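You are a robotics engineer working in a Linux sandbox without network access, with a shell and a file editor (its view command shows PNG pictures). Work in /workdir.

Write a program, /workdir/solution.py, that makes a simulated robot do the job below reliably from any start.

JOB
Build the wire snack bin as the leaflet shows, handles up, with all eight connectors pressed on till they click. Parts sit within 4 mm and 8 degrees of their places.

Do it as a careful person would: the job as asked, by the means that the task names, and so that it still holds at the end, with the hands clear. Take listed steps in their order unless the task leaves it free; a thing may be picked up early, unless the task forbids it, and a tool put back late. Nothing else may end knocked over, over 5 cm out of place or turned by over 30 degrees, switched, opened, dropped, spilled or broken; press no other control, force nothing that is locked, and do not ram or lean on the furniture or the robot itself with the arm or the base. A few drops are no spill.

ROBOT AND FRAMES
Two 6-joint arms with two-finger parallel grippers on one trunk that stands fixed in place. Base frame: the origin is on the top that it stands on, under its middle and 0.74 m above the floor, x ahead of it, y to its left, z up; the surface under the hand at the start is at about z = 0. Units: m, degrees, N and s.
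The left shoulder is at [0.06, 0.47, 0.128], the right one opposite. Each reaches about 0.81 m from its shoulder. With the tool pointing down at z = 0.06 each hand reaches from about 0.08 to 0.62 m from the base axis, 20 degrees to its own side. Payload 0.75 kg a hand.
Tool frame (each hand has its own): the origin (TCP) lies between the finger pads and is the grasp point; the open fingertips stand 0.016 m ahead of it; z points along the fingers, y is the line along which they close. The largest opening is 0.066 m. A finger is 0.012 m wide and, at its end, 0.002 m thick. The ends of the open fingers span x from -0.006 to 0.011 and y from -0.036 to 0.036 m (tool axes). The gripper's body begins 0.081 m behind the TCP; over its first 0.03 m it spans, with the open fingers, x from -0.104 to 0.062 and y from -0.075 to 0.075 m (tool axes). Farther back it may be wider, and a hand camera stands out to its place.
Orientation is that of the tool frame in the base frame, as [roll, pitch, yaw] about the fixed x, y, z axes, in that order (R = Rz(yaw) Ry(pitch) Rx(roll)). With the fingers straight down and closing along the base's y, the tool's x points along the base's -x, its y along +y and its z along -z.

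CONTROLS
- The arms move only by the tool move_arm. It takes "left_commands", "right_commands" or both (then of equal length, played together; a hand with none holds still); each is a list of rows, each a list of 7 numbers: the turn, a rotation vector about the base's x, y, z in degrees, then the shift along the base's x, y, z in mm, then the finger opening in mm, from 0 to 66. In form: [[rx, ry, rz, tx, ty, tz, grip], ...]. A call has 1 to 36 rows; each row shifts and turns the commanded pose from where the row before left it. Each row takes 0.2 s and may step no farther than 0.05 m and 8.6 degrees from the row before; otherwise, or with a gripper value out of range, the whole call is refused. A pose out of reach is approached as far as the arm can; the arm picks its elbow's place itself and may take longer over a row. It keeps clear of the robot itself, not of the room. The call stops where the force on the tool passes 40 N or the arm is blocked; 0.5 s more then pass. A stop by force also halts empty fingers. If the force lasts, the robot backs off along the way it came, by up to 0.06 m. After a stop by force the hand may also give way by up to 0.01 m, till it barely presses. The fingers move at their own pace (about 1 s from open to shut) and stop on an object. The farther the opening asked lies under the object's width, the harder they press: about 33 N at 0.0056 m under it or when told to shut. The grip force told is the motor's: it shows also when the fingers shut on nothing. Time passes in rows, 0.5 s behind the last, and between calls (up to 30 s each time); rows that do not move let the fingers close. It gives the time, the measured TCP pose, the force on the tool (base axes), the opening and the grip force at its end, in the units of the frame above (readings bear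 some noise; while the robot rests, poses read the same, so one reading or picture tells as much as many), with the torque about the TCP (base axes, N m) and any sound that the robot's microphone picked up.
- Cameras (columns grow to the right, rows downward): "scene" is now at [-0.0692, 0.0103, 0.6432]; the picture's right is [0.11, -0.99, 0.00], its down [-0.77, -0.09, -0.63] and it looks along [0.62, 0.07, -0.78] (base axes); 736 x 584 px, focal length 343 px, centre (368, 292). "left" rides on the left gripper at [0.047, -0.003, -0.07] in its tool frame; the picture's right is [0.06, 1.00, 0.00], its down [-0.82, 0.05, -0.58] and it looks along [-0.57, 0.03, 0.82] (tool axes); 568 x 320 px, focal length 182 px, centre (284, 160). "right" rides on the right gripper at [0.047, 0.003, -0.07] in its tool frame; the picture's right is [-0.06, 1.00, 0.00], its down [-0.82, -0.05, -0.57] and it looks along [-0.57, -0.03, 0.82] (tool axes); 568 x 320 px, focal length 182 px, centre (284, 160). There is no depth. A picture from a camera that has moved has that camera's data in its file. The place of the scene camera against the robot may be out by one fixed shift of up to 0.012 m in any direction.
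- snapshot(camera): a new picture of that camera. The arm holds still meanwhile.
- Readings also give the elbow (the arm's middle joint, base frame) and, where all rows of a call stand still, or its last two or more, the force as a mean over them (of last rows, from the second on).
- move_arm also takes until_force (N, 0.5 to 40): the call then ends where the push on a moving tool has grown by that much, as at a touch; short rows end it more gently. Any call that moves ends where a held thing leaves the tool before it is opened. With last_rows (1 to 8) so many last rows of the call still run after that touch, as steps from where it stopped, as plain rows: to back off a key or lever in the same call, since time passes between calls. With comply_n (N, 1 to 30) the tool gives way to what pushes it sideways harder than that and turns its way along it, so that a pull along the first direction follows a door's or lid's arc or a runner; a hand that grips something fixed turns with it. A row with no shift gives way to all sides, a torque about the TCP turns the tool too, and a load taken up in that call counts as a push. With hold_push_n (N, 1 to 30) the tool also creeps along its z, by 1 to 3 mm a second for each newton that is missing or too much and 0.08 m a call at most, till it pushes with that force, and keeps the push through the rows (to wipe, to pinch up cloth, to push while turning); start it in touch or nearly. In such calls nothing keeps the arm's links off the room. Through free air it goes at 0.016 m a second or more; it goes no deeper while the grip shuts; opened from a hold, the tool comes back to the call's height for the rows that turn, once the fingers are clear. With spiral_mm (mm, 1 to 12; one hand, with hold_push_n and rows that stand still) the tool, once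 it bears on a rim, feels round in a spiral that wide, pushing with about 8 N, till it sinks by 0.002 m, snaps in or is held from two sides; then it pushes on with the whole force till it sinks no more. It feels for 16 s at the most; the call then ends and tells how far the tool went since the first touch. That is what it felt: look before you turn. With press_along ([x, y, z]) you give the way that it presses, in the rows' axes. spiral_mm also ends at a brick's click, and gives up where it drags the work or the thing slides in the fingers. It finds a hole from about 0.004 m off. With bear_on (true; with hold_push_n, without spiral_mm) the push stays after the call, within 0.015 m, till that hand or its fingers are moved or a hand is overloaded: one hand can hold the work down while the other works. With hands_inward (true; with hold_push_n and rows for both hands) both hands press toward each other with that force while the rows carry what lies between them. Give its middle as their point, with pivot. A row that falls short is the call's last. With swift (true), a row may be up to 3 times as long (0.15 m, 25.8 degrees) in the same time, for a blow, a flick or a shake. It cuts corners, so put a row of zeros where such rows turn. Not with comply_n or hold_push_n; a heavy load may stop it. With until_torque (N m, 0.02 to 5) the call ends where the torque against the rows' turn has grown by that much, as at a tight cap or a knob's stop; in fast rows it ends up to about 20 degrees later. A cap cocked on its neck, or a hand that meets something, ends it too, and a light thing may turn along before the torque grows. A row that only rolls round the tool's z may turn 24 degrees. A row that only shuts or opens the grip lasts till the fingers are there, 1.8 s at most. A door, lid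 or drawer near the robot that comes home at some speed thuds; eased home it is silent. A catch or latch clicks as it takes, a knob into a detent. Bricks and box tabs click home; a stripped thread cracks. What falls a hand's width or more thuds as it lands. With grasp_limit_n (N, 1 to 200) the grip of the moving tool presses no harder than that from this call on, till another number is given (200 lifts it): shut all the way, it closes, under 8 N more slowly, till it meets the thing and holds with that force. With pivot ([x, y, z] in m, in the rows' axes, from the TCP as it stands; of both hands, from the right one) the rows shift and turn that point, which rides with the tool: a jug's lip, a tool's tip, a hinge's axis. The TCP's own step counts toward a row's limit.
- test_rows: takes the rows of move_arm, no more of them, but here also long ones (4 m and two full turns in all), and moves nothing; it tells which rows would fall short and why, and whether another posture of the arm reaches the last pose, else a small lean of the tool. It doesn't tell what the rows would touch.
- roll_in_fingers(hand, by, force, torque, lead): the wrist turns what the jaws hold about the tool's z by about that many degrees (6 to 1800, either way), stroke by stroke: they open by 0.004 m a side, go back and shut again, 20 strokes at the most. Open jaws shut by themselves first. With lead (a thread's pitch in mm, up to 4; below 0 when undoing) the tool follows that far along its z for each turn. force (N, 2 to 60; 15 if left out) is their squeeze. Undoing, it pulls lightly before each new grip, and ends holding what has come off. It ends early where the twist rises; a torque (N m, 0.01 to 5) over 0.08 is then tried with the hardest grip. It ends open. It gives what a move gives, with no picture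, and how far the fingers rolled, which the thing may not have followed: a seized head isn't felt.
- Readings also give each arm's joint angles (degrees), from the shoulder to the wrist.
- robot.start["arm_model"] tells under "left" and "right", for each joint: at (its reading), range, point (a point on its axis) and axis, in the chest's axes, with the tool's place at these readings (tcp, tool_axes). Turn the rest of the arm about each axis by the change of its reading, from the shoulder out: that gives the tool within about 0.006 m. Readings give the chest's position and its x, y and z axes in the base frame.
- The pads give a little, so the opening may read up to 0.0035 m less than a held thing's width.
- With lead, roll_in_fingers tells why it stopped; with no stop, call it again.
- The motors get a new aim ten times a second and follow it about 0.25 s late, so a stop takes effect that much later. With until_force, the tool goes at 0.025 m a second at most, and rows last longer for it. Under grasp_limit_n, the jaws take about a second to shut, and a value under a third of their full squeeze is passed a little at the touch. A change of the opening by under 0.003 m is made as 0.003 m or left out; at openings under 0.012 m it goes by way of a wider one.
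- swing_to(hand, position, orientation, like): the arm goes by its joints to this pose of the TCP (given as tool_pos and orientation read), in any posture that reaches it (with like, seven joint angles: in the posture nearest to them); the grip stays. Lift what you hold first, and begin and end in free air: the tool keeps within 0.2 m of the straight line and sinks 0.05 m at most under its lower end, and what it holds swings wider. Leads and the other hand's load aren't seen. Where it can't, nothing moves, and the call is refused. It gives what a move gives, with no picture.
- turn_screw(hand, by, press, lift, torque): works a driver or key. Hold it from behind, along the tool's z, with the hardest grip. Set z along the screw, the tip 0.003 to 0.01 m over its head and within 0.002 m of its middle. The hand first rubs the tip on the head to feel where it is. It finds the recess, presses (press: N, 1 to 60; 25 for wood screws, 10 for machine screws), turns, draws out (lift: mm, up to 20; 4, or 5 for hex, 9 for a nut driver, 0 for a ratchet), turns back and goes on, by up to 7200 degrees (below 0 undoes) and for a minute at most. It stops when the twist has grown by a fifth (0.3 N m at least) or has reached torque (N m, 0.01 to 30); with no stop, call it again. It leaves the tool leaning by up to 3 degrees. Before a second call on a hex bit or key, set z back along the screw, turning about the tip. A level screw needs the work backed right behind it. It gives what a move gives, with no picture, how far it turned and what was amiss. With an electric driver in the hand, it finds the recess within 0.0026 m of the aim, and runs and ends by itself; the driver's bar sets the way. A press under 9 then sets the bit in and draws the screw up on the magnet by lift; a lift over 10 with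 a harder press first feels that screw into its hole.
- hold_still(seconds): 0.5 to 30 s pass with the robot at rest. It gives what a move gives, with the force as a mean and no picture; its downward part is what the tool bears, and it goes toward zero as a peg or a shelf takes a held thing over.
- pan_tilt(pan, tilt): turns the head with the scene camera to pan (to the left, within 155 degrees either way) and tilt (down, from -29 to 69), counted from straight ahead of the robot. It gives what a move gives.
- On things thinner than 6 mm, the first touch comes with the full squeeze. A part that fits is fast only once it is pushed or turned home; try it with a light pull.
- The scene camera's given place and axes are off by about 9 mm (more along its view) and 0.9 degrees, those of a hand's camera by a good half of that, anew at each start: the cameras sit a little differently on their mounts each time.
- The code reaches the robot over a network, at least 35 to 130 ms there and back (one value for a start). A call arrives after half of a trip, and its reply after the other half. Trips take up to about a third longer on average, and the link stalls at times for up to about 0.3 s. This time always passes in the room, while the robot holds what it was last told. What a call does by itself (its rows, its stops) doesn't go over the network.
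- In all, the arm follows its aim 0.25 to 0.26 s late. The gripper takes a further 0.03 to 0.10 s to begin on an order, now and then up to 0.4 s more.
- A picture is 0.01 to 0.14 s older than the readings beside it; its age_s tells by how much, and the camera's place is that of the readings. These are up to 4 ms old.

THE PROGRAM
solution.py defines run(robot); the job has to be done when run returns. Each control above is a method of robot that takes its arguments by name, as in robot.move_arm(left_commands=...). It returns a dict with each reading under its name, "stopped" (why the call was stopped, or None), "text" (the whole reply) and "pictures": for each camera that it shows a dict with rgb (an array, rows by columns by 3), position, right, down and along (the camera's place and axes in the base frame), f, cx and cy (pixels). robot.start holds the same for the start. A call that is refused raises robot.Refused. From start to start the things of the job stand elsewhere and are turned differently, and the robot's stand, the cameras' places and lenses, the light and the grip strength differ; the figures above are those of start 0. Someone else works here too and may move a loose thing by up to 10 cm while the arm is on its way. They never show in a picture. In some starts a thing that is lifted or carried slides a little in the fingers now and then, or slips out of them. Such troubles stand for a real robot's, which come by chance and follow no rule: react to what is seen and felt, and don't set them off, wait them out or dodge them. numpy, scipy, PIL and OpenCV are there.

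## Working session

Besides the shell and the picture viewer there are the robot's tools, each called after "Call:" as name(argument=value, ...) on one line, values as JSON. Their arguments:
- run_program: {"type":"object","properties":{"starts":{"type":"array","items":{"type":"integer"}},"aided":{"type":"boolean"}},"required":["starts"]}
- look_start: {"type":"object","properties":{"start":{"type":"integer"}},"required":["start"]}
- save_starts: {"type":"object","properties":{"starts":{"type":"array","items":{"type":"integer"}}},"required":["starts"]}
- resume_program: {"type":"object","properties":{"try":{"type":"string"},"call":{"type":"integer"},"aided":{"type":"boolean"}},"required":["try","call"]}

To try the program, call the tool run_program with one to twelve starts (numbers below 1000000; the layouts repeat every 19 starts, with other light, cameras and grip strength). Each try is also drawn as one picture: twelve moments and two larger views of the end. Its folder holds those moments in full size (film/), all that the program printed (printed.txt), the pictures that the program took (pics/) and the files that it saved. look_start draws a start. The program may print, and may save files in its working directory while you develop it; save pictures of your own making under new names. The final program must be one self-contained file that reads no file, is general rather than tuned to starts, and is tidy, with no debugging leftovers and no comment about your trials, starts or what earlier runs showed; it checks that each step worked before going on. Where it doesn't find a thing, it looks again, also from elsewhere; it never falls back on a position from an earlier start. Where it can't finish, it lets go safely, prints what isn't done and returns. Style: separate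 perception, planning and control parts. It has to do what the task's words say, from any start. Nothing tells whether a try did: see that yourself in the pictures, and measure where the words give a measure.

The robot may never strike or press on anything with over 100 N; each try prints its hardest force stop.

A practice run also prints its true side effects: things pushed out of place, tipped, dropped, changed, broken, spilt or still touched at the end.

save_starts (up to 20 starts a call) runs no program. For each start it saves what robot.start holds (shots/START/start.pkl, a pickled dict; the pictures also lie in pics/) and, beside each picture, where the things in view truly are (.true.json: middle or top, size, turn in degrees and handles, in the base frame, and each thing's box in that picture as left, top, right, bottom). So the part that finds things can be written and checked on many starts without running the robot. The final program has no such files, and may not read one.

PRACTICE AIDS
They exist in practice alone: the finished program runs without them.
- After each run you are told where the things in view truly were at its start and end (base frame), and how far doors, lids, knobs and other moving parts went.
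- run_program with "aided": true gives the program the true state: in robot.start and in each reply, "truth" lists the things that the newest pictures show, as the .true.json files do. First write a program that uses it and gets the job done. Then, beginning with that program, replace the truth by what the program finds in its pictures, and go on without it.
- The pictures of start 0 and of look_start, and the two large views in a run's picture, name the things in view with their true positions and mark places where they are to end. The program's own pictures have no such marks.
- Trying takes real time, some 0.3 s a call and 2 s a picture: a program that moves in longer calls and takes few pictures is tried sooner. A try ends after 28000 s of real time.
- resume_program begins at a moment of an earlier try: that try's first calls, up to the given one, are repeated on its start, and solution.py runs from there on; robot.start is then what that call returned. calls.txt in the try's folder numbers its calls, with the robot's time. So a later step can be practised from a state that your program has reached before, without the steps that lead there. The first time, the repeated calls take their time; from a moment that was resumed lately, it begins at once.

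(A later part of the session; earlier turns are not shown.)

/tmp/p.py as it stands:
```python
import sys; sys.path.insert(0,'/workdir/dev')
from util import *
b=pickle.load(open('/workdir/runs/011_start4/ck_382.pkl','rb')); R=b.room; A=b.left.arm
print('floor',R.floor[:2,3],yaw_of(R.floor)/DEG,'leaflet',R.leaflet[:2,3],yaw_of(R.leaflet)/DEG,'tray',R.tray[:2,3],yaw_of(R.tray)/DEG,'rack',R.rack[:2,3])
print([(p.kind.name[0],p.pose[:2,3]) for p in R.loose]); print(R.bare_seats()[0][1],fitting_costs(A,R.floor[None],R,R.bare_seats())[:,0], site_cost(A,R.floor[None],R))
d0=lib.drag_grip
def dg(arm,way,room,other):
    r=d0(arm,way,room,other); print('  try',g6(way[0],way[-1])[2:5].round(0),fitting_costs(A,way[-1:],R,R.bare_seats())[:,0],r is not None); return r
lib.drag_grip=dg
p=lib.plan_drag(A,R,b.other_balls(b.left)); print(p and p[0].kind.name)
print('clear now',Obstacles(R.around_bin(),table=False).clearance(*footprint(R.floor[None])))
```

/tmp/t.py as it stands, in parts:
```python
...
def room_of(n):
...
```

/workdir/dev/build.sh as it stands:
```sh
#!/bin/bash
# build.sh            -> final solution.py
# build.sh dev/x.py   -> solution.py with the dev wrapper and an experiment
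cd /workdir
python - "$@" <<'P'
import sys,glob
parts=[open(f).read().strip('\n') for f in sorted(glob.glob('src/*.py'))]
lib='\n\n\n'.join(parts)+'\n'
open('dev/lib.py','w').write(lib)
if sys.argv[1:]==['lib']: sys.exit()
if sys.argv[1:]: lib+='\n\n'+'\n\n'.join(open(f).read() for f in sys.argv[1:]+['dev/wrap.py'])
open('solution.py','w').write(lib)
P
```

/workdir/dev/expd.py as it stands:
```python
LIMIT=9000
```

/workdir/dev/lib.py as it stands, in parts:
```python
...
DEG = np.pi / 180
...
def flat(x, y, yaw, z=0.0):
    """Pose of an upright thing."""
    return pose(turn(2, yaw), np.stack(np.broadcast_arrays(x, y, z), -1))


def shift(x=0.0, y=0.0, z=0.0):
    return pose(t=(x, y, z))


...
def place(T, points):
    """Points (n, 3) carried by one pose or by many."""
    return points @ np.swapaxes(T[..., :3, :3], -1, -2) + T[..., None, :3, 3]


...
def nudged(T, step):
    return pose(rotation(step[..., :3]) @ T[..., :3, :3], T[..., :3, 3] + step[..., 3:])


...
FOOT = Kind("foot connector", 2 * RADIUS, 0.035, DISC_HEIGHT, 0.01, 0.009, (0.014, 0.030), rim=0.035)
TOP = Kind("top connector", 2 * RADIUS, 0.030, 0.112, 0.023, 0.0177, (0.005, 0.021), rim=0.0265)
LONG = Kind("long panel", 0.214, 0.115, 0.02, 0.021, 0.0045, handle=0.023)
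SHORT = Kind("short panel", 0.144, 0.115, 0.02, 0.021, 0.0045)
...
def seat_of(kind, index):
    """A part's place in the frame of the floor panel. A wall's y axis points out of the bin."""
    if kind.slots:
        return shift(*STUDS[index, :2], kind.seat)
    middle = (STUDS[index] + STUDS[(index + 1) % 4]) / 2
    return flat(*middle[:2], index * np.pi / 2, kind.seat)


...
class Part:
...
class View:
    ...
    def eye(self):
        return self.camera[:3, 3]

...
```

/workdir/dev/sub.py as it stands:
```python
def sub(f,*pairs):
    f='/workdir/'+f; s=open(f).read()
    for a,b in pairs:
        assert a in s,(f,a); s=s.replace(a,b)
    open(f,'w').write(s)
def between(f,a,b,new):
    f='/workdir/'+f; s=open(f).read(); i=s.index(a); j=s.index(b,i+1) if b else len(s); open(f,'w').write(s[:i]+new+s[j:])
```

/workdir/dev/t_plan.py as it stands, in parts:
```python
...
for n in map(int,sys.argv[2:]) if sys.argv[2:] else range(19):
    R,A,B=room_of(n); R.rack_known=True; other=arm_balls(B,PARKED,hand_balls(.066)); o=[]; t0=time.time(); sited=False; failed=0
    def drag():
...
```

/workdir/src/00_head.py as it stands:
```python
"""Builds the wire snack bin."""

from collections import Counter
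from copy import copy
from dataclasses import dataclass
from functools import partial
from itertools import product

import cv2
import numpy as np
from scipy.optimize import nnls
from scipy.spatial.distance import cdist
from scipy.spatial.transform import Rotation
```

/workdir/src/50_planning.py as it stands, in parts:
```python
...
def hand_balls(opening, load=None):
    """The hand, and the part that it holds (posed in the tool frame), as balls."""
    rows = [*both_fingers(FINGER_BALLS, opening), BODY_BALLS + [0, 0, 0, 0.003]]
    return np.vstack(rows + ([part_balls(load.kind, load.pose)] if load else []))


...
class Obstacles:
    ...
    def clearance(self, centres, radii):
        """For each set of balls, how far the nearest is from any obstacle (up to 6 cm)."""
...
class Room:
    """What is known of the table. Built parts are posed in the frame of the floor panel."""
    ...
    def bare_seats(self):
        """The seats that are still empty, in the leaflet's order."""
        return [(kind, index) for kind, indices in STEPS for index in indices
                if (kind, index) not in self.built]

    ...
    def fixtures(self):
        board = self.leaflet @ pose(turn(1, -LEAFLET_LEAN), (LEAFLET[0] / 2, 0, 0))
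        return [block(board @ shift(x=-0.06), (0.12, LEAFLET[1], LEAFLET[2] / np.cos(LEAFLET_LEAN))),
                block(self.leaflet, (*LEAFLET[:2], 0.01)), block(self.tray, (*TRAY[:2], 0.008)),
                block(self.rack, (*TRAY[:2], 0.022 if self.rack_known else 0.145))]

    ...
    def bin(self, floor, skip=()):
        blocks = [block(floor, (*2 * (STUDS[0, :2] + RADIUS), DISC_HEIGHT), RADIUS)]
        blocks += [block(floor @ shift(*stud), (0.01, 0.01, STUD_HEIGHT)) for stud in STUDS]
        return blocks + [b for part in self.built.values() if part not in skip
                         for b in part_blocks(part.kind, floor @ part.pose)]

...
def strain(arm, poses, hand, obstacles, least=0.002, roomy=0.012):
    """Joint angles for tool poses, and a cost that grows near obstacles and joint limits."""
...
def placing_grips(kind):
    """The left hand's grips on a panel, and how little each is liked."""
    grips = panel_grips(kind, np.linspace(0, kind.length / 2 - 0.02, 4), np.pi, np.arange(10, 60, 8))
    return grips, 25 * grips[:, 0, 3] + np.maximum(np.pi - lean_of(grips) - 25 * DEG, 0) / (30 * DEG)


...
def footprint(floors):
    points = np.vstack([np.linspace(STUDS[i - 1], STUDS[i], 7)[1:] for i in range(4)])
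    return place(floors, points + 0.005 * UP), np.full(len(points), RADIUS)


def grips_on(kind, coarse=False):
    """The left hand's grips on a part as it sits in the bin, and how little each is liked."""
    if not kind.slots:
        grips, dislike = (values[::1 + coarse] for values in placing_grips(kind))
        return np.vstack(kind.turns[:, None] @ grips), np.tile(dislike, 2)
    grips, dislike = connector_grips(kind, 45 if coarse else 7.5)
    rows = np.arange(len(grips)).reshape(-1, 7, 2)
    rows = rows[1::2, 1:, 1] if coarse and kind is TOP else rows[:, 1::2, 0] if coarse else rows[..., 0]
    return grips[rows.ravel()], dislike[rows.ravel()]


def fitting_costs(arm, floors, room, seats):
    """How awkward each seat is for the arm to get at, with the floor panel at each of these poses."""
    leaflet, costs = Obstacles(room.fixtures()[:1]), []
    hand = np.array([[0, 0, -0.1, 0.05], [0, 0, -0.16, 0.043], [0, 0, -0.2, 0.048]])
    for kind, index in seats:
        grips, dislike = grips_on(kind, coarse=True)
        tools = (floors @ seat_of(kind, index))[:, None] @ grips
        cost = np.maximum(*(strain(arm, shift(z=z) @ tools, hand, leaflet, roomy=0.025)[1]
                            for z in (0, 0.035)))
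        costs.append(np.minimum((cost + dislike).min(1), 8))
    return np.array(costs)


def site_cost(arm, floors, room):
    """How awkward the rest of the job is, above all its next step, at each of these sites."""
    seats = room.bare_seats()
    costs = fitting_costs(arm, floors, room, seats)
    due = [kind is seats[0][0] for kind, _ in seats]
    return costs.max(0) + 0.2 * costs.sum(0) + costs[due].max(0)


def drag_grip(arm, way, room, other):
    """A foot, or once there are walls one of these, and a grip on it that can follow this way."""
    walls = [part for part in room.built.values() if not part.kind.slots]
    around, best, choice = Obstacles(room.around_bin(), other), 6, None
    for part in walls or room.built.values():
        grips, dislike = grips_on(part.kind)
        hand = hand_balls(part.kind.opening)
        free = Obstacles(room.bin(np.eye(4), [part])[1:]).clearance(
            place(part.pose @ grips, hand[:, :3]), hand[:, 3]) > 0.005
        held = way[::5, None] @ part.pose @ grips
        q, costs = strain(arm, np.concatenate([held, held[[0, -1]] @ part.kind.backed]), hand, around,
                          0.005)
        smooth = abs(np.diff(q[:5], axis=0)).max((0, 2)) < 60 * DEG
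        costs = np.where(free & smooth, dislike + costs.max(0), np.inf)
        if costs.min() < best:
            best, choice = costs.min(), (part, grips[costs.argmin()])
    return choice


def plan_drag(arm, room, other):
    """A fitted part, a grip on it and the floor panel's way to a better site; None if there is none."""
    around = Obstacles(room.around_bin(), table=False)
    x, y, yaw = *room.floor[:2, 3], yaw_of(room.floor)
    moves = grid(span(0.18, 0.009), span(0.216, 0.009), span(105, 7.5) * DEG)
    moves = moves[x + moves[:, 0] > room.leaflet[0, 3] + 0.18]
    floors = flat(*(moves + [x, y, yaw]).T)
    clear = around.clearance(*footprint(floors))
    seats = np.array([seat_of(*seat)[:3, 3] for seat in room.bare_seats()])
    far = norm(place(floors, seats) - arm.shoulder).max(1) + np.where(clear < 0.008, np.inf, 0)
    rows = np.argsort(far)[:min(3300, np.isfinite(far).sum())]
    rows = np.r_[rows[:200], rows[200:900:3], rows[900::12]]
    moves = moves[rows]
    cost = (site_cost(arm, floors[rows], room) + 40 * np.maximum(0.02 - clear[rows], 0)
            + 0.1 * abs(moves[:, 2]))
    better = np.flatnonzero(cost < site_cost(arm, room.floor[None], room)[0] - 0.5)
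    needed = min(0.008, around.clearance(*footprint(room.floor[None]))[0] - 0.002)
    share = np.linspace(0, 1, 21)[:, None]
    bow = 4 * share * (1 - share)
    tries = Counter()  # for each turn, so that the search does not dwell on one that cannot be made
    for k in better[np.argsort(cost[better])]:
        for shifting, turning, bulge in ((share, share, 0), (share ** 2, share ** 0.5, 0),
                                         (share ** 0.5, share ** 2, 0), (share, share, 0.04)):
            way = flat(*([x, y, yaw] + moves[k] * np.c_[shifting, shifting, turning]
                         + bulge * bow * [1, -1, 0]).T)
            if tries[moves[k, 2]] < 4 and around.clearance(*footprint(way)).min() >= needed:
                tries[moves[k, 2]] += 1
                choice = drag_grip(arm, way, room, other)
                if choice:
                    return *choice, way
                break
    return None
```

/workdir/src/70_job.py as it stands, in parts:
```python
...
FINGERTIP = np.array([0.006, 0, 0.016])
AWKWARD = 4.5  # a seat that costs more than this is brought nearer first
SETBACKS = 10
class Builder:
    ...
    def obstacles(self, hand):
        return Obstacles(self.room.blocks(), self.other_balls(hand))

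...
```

View /tmp/a.png

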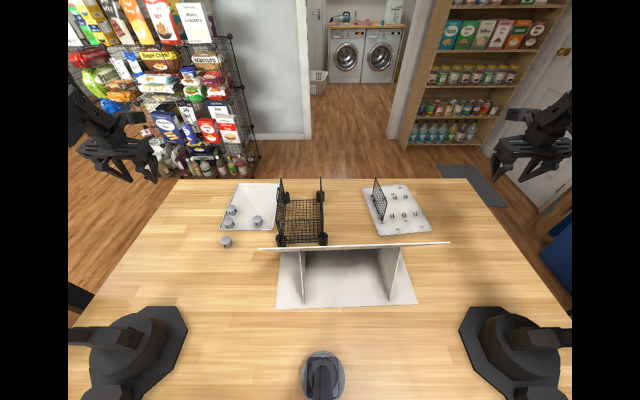

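```bash
cd /workdir && cat dev/rooms.py && python - <<'P'
import sys; sys.path.insert(0,'dev')
from sub import *
between('src/50_planning.py','def fitting_costs(','def site_cost','''@cache
def free_grips(kind, index):
    """Those of the coarse grips on a seated part that keep clear of the parts fitted before it."""
    grips, dislike = grips_on(kind, coarse=True)
    room = Room()
    for seat in takewhile(lambda seat: seat[0] is not kind, room.bare_seats()):
        room.built[seat] = Part(seat[0], seat_of(*seat))
    hand, tools = hand_balls(kind.opening - 0.006), seat_of(kind, index) @ grips
    clear = np.minimum(*(Obstacles(room.bin(np.eye(4))).clearance(place(T, hand[:, :3]), hand[:, 3])
                         for T in (tools, tools @ kind.backed)))
    return grips[clear > 0.004], dislike[clear > 0.004]


def fitting_costs(arm, floors, room, seats):
    """How awkward each seat is for the arm to get at, with the floor panel at each of these poses."""
    leaflet, costs = Obstacles(room.fixtures()[:1]), []
    hand = np.array([[0, 0, -0.1, 0.05], [0, 0, -0.16, 0.043], [0, 0, -0.2, 0.048]])
    for kind, index in seats:
        grips, dislike = free_grips(kind, index)
        tools = (floors @ seat_of(kind, index))[:, None] @ grips
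        cost = np.maximum(*(strain(arm, T @ tools, hand, leaflet, roomy=0.025)[1]
                            for T in (np.eye(4), shift(z=0.04))))
        costs.append(np.minimum((cost + dislike).min(1), 8))
    return np.array(costs)


''')
sub('src/00_head.py',("import partial","import cache, partial"),("import product","import product, takewhile"))
sub('src/50_planning.py',("grips, dislike = (values[::1 + coarse] for values in placing_grips(kind))","grips, dislike = placing_grips(kind)"))
P
dev/build.sh lib; cd dev; python - <<'P'
import sys; sys.path.insert(0,'/workdir/dev')
from util import *
for k,i in ((FOOT,0),(LONG,0),(SHORT,1),(TOP,0)): print(k.name,len(free_grips(k,i)[0]),len(grips_on(k,True)[0]))
g,d=grips_on(SHORT); room=Room()
for s in room.bare_seats()[:6]: room.built[s]=Part(s[0],seat_of(*s))
for op in .03,.024,.016:
    hand=hand_balls(op); T=seat_of(SHORT,1)@g[:28]
    print(op,(np.minimum(*(Obstacles(room.bin(np.eye(4))).clearance(place(X,hand[:,:3]),hand[:,3]) for X in (T,T@SHORT.backed)))*1000).round().reshape(4,7))
P
```

```text
import sys; sys.path.insert(0,'/workdir/dev')
from util import *
KINDS={'foot connector':FOOT,'top connector':TOP,'long wire panel':LONG,'short wire panel':SHORT}
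def room_of(n):
    st=pickle.load(open(f'/workdir/shots/{n}/start.pkl','rb')); R=Room(); v=View(st['pictures']['scene'],'scene')
    e=Eyes(None,[],R); e.sight_fixtures(v)
    for t in things(n):
        T=flat(*t['centre'][:2],t['yaw']*DEG,t['foot_top_z'][0]); Q=T@flat(0,0,-np.pi/2)
        if t['name'] in KINDS: R.loose.append(Part(KINDS[t['name']],T))
        if 'floor' in t['name']: R.floor=T
        if 'leaf' in t['name']: R.leaflet=Q
        if t['name']=='connector tray': R.tray=Q
        if t['name']=='panel tray': R.rack=Q
    return R,Arm(st,'left'),Arm(st,'right')
if __name__=='__main__':
  for n in range(19):
    R,A,B=room_of(n); other=arm_balls(B,PARKED,hand_balls(.066)); t0=time.time()
    c=int(norm(place(R.floor,STUDS)-A.shoulder).argmin()); R.built[FOOT,c]=Part(FOOT,connector_seat(FOOT,c)); o=[]
    for i in range(3):
        p=plan_drag(A,R,other)
        if not p: break
        o.append(np.round(g6(R.floor,p[2][-1])[2:5])); R.floor=p[2][-1]
    t1=time.time(); tl=[]
    for c in range(4):
        p=plan_connector(A,[x for x in R.loose if x.kind is FOOT],R.floor@connector_seat(FOOT,c),R,other); tl.append(p and round(180-lean_of(p[1])/DEG))
    print(n,*o,'site',R.floor[:2,3],round(yaw_of(R.floor)/DEG),'far %.3f'%norm((place(R.floor,STUDS)-A.shoulder)[:,:2]).max(),tl,'%.1f %.1f'%(t1-t0,time.time()-t1))
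foot connector 24 24
long panel 56 56
short panel 22 56
top connector 9 24
0.03 [[ 39.  33.  22.  13.   4.  -4.  -6.]
 [ 26.  19.  12.   6.  -0.  -5.  -6.]
 [ 12.   9.   5.  -1.  -6. -10.  -8.]
 [ -1.  -4.  -7. -10. -10.  -9.  -9.]]
0.024 [[ 39.  33.  22.  13.   4.  -4.  -6.]
 [ 26.  19.  12.   6.  -0.  -5.  -6.]
 [ 12.   9.   5.  -1.  -6. -10.  -8.]
 [ -1.  -4.  -7. -10. -10.  -9.  -9.]]
0.016 [[ 39.  33.  22.  13.   4.  -4.  -6.]
 [ 26.  19.  12.   6.  -0.  -5.  -6.]
 [ 12.   9.   5.  -1.  -6. -10.  -8.]
 [ -1.  -4.  -7. -10. -10.  -9.  -9.]]
```

```bash
cd /workdir && python - <<'P'
import sys; sys.path.insert(0,'dev')
from sub import *
sub('src/50_planning.py',("    return grips[clear > 0.004], dislike[clear > 0.004]","    free = clear > (0.002 if kind.slots else 0.006)\n    return grips[free], dislike[free]"))
sub('dev/t_plan.py',("    R,A,B=room_of(n); R.rack_known=True;","""    R,A,B=room_of(n%19); rng=np.random.default_rng(n)
    if n>=19:
        for X in A,B: X.errors=rng.normal(size=len(X.SPREAD))*X.SPREAD
        for k in 'leaflet','tray','rack': setattr(R,k,nudged(getattr(R,k),np.r_[0,0,rng.normal()*DEG,rng.normal(size=2)*.004,0]))
    R.rack_known=True;"""),("print(n,*o,","print(n,n%19,*o,"))
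P
dev/build.sh lib; cd dev; python - <<'P'
import sys; sys.path.insert(0,'/workdir/dev')
from util import *
for k,i in ((FOOT,0),(LONG,0),(SHORT,1),(TOP,0)): print(k.name,len(free_grips(k,i)[0]),len(grips_on(k,True)[0]))
P
(python t_plan.py 3.5 4 10 15 8 23 29 34 27 > /tmp/o1 &  python t_plan.py 3.5 42 48 53 46 61 67 72 65 > /tmp/o2; wait; cat /tmp/o1 /tmp/o2)
```

```text
foot connector 24 24
long panel 56 56
short panel 18 56
top connector 12 24
4 4 f2:0.1/20 DRAG(foot t20 [ 15 -90  27]) nodrag f1:0.1/20 f3:0.9/28 f0:2.8/60 l2:0.0/42 l0:0.9/50 s1:0.0/26 DRAG(shor t34 [-75  36  18]) s3:0.0/34 t3:0.7/20 t2:1.1/28 t0:1.3/28 DRAG(long t26 [-105  -45  -27]) t1:1.9/28  11s
10 10 f0:0.2/20 DRAG(foot t20 [  -8 -126   72]) nodrag f3:0.1/20 f1:0.9/20 f2:2.8/52 l0:0.0/18 l2:1.2/58 s3:0.0/18 DRAG(shor t34 [-52  36 -18]) s1:0.0/26 t1:0.7/20 t0:0.8/20 DRAG(shor t26 [-38  -9  45]) t2:0.7/20 DRAG(long t26 [-105  -45  -36]) t3:0.7/20  12s
15 15 f3:0.1/20 DRAG(foot t20 [ 53 -54  81]) nodrag f2:0.1/20 f0:0.4/20 f1:1.8/36 l2:0.0/18 l0:1.5/34 s3:0.0/18 s1:0.0/26 t0:0.7/20 t2:0.7/20 t3:0.7/20 DRAG(shor t26 [ 75  27 -63]) t1:0.7/20  12s
8 8 f3:0.1/20 DRAG(foot t20 [ 30 -45  81]) nodrag f2:0.1/20 f0:0.1/20 f1:1.6/28 l2:0.0/18 l0:1.0/34 s3:0.0/18 s1:0.2/34 t0:0.7/20 t2:0.7/20 t3:0.7/20 t1:3.3/28  10s
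23 4 f2:0.1/20 DRAG(foot t28 [-75 -63  45]) DRAG(foot t60 [-82 -36 -27]) DRAG(foot t52 [-8  0  9]) f0:0.1/20 f3:0.1/20 f1:0.4/20 l0:0.0/42 l2:0.8/50 s3:0.0/26 DRAG(shor t34 [-75  36   9]) s1:0.0/34 t1:0.7/20 t0:1.1/20 t2:1.4/28 DRAG(long t26 [-105  -36   -9]) t3:1.2/28  13s
29 10 f0:0.2/20 DRAG(foot t20 [  -8 -144   90]) nodrag f3:0.1/20 f1:0.1/20 f2:2.5/44 l0:0.0/18 l2:0.7/42 s3:0.0/26 DRAG(shor t34 [-52  54 -36]) s1:0.1/26 t1:0.7/20 t0:0.8/20 DRAG(shor t26 [-38  -9  45]) t2:0.7/20 DRAG(long t26 [-105  -36  -27]) t3:0.7/20  11s
34 15 f3:0.1/20 DRAG(foot t20 [ 53 -54  81]) nodrag f2:0.1/20 f0:0.7/20 f1:1.3/28 l2:0.0/18 l0:1.8/34 s3:0.0/18 s1:0.0/26 t0:0.7/20 t2:0.7/12 t3:0.7/20 t1:3.5/28  10s
27 8 f3:0.1/20 DRAG(foot t20 [ 30 -45  90]) nodrag f0:0.1/20 f2:0.1/20 f1:1.3/28 l2:0.0/18 l0:0.4/34 s3:0.0/18 s1:0.2/34 t0:0.7/20 t2:0.7/20 t3:0.7/20 t1:2.7/28  10s
42 4 f2:0.1/20 DRAG(foot t20 [ 15 -90  27]) nodrag f1:0.1/20 f3:0.9/28 f0:2.8/60 l2:0.0/42 l0:0.9/50 s1:0.0/26 DRAG(shor t34 [-75  36  18]) s3:0.0/34 t3:0.7/20 t2:1.1/28 t0:1.5/28 DRAG(long t26 [-105  -45  -27]) t1:2.9/28  11s
48 10 f0:0.2/20 DRAG(foot t20 [  -8 -126   72]) nodrag f3:0.1/20 f1:0.9/20 f2:2.7/52 l0:0.0/18 l2:1.2/58 s3:0.0/18 DRAG(shor t34 [-60  54  -9]) s1:0.0/26 t1:0.7/20 t0:1.1/28 DRAG(shor t26 [-30   0  45]) t2:0.7/20 DRAG(long t26 [-105  -63  -36]) t3:0.7/20  12s
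53 15 f3:0.1/20 DRAG(foot t20 [ 53 -54  90]) nodrag f2:0.1/20 f0:0.3/20 f1:1.9/36 l2:0.0/18 l0:1.2/34 s3:0.0/18 s1:0.0/26 t0:0.7/20 t2:0.7/20 t3:0.7/20 DRAG(shor t26 [ 82   0 -72]) t1:0.7/12  12s
46 8 f3:0.1/20 DRAG(foot t20 [ 38 -36  81]) nodrag f2:0.1/20 f0:0.3/20 f1:1.0/28 l2:0.0/18 l0:1.9/34 s3:0.0/18 s1:0.0/26 t0:0.7/20 t2:0.7/20 t3:0.7/20 t1:2.5/28  10s
61 4 f2:0.1/20 DRAG(foot t28 [-75 -54  63]) DRAG(foot t60 [-82 -45 -36]) DRAG(foot t52 [-8  0  9]) f0:0.1/20 f3:0.1/20 f1:0.4/20 l0:0.0/42 l2:0.7/50 s3:0.0/26 DRAG(shor t34 [-68  54  -9]) s1:0.0/34 t1:0.7/20 t0:1.1/28 DRAG(shor t18 [-22  18  36]) t2:0.7/20 DRAG(long t26 [-90 -72 -27]) t3:1.1/28  13s
67 10 f0:0.2/20 DRAG(foot t20 [  -8 -126   72]) nodrag f3:0.1/20 f1:0.9/28 f2:2.9/52 l0:0.0/18 l2:1.2/58 s3:0.0/18 DRAG(shor t34 [-60  45 -27]) s1:0.0/26 t1:0.7/20 t0:1.1/28 DRAG(shor t26 [-30  -9  54]) t2:0.7/20 DRAG(long t26 [-105  -54  -36]) t3:0.7/20  11s
72 15 f3:0.1/20 DRAG(foot t20 [ 53 -54  81]) nodrag f2:0.1/20 f0:0.5/20 f1:1.8/36 l2:0.0/26 l0:1.6/34 s3:0.0/18 s1:0.0/26 t0:0.7/20 t2:0.7/20 t3:0.7/20 DRAG(shor t26 [ 82  36 -63]) t1:0.7/20  10s
65 8 f3:0.1/20 DRAG(foot t20 [ 30 -45  81]) nodrag f0:0.1/20 f2:0.1/20 f1:1.6/28 l2:0.0/18 l0:0.9/34 s3:0.0/18 s1:0.3/34 t0:0.7/20 t2:0.7/20 t3:0.7/20 t1:3.4/28  10s
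```

```bash
cd /workdir && python - <<'P'
import sys; sys.path.insert(0,'dev')
from sub import *
between('src/50_planning.py','    share = np.linspace(0, 1, 21)[:, None]',None,'''    tries = Counter()  # for each turn, so that the search does not dwell on one that cannot be made
    for extent, k in product((1, 0.5), better[np.argsort(cost[better])]):
        if tries[extent, moves[k, 2]] < 4:
            way = clear_way(around, np.array([x, y, yaw]), moves[k], extent, needed)
            tries[extent, moves[k, 2]] += way is not None
            choice = way is not None and drag_grip(arm, way, room, other)
            if choice:
                return *choice, way
    return None
''')
sub('src/50_planning.py',('def plan_drag(','''def clear_way(around, start, move, extent, needed):
    """Poses of the floor panel along a move (x, y, yaw), or its first part, past all obstacles."""
    share = np.linspace(0, 1, 21)[:, None]
    for shifting, turning, bulge in (1, 1, 0), (2, 0.5, 0), (0.5, 2, 0), (1, 1, 0.16):
        whole, part = (flat(*(start + move * s ** [shifting, shifting, turning]
                              + bulge * s * (1 - s) * [1, -1, 0]).T) for s in (share, extent * share))
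        if around.clearance(*footprint(whole)).min() >= needed:
            return part
    return None


def plan_drag('''),('''    """A foot, or once there are walls one of these, and a grip on it that can follow this way."""
    walls = [part for part in room.built.values() if not part.kind.slots]
''','''    """A fitted part that lies open, and a grip on it that can follow this way."""
    uppers = [part for part in room.built.values() if part.kind is not FOOT]
'''),("for part in walls or room.built.values():","for part in uppers or room.built.values():"))
sub('src/70_job.py',("AWKWARD = 4.5 ","AWKWARD = 3.6 "))
P
dev/build.sh lib; cd dev; (python t_plan.py 3.6 4 10 15 0 > /tmp/o1 &  python t_plan.py 3.6 23 29 34 21 > /tmp/o2; wait; cat /tmp/o1 /tmp/o2); python /tmp/p.py | tail -4; cd ..; echo "LIMIT=3300" > dev/expd.py; dev/build.sh dev/expd.py
```

```text
4 4 f2:0.1/20 DRAG(foot t20 [ 15 -90  27]) nodrag f1:0.1/20 f3:0.9/28 f0:2.8/60 l2:0.0/42 l0:0.9/50 s1:0.0/26 DRAG(shor t34 [-75  36  18]) s3:0.0/34 t3:0.7/20 t2:1.1/28 t0:1.3/28 DRAG(top  t20 [ 75 -36 -27]) t1:0.7/20  10s
10 10 f0:0.2/20 DRAG(foot t20 [  -8 -126   72]) nodrag f3:0.1/20 f1:0.9/20 f2:2.8/52 l0:0.0/18 l2:1.2/58 s3:0.0/18 DRAG(shor t34 [-52  36 -18]) s1:0.0/26 t1:0.7/20 t0:0.8/20 DRAG(shor t26 [-38  -9  45]) t2:0.7/20 DRAG(top  t28 [ 90 -36 -27]) t3:0.7/20  11s
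15 15 f3:0.1/20 DRAG(foot t20 [ 53 -54  81]) nodrag f2:0.1/20 f0:0.4/20 f1:1.8/36 l2:0.0/18 l0:1.5/34 s3:0.0/18 s1:0.0/26 t0:0.7/20 t2:0.7/20 t3:0.7/20 DRAG(shor t26 [ 75  27 -63]) t1:0.7/20  12s
0 0 f3:0.1/20 DRAG(foot t20 [ -7 -90 117]) nodrag f0:0.1/20 f2:0.1/20 f1:0.1/20 l2:0.0/18 l0:0.2/26 s1:0.0/18 s3:0.0/26 t0:0.7/20 t2:0.7/20 t3:0.7/20 t1:0.7/20  11s
23 4 f2:0.1/20 DRAG(foot t28 [-75 -63  45]) DRAG(foot t60 [-82 -36 -27]) DRAG(foot t52 [-8  0  9]) f0:0.1/20 f3:0.1/20 f1:0.4/20 l0:0.0/42 l2:0.8/50 s3:0.0/26 DRAG(shor t34 [-75  36   9]) s1:0.0/34 t1:0.7/20 t0:1.1/20 t2:1.4/28 DRAG(top  t20 [ 75 -36 -18]) t3:0.7/20  15s
29 10 f0:0.2/20 DRAG(foot t20 [  -8 -144   90]) nodrag f3:0.1/20 f1:0.1/20 f2:2.5/44 l0:0.0/18 l2:0.7/42 s3:0.0/26 DRAG(shor t34 [-52  54 -36]) s1:0.1/26 t1:0.7/20 t0:0.8/20 DRAG(shor t26 [-38  -9  45]) t2:0.7/20 DRAG(top  t28 [ 90 -36 -36]) t3:0.7/20  12s
34 15 f3:0.1/20 DRAG(foot t20 [ 53 -54  81]) nodrag f2:0.1/20 f0:0.7/20 f1:1.3/28 l2:0.0/18 l0:1.8/34 s3:0.0/18 s1:0.0/26 t0:0.7/20 t2:0.7/12 t3:0.7/20 t1:3.5/28  11s
21 2 f0:0.1/20 DRAG(foot t20 [-82 -90  72]) nodrag f1:0.1/20 f3:0.1/20 f2:0.1/20 l0:0.0/26 l2:0.0/26 s1:0.0/26 s3:0.0/26 t0:0.7/20 t1:0.7/20 t3:0.7/20 t2:0.8/20  9s
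  try [ 68.  27. -63.] [0.03 0.7  1.55 8.   8.  ] False
  try [ 53.  18. -54.] [0.03 0.7  0.72 8.   8.  ] True
short panel
clear now [0.01]
```

```bash
cd /workdir && ls && wc -l src/* solution.py
```

```text
## 23:10 Dec 30
Rewrote 70_job.py (build/next_seat/bring_in/clear_hands/put_back, run()). Tight layouts: bin is turned by a wall (plan_drag/drag_grip). dev/expd.py = plain run with trace (checkpoint at each next_seat). Old src in src_bak_010.
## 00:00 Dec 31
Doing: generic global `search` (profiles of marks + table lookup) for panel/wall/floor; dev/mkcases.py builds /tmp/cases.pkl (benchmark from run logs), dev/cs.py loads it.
dev
pics
runs
shots
solution.py
src
src_bak_010
src_bak_011
start0
    13 src/00_head.py
   122 src/10_geometry.py
   146 src/20_arm.py
    84 src/25_parts.py
   220 src/30_vision.py
    48 src/32_fingers.py
    45 src/33_plan.py
    52 src/34_floor.py
    98 src/36_connectors.py
    64 src/37_panels.py
    71 src/40_calibration.py
   152 src/45_eyes.py
   441 src/50_planning.py
   141 src/60_control.py
   471 src/70_job.py
  2300 solution.py
  4468 total
```

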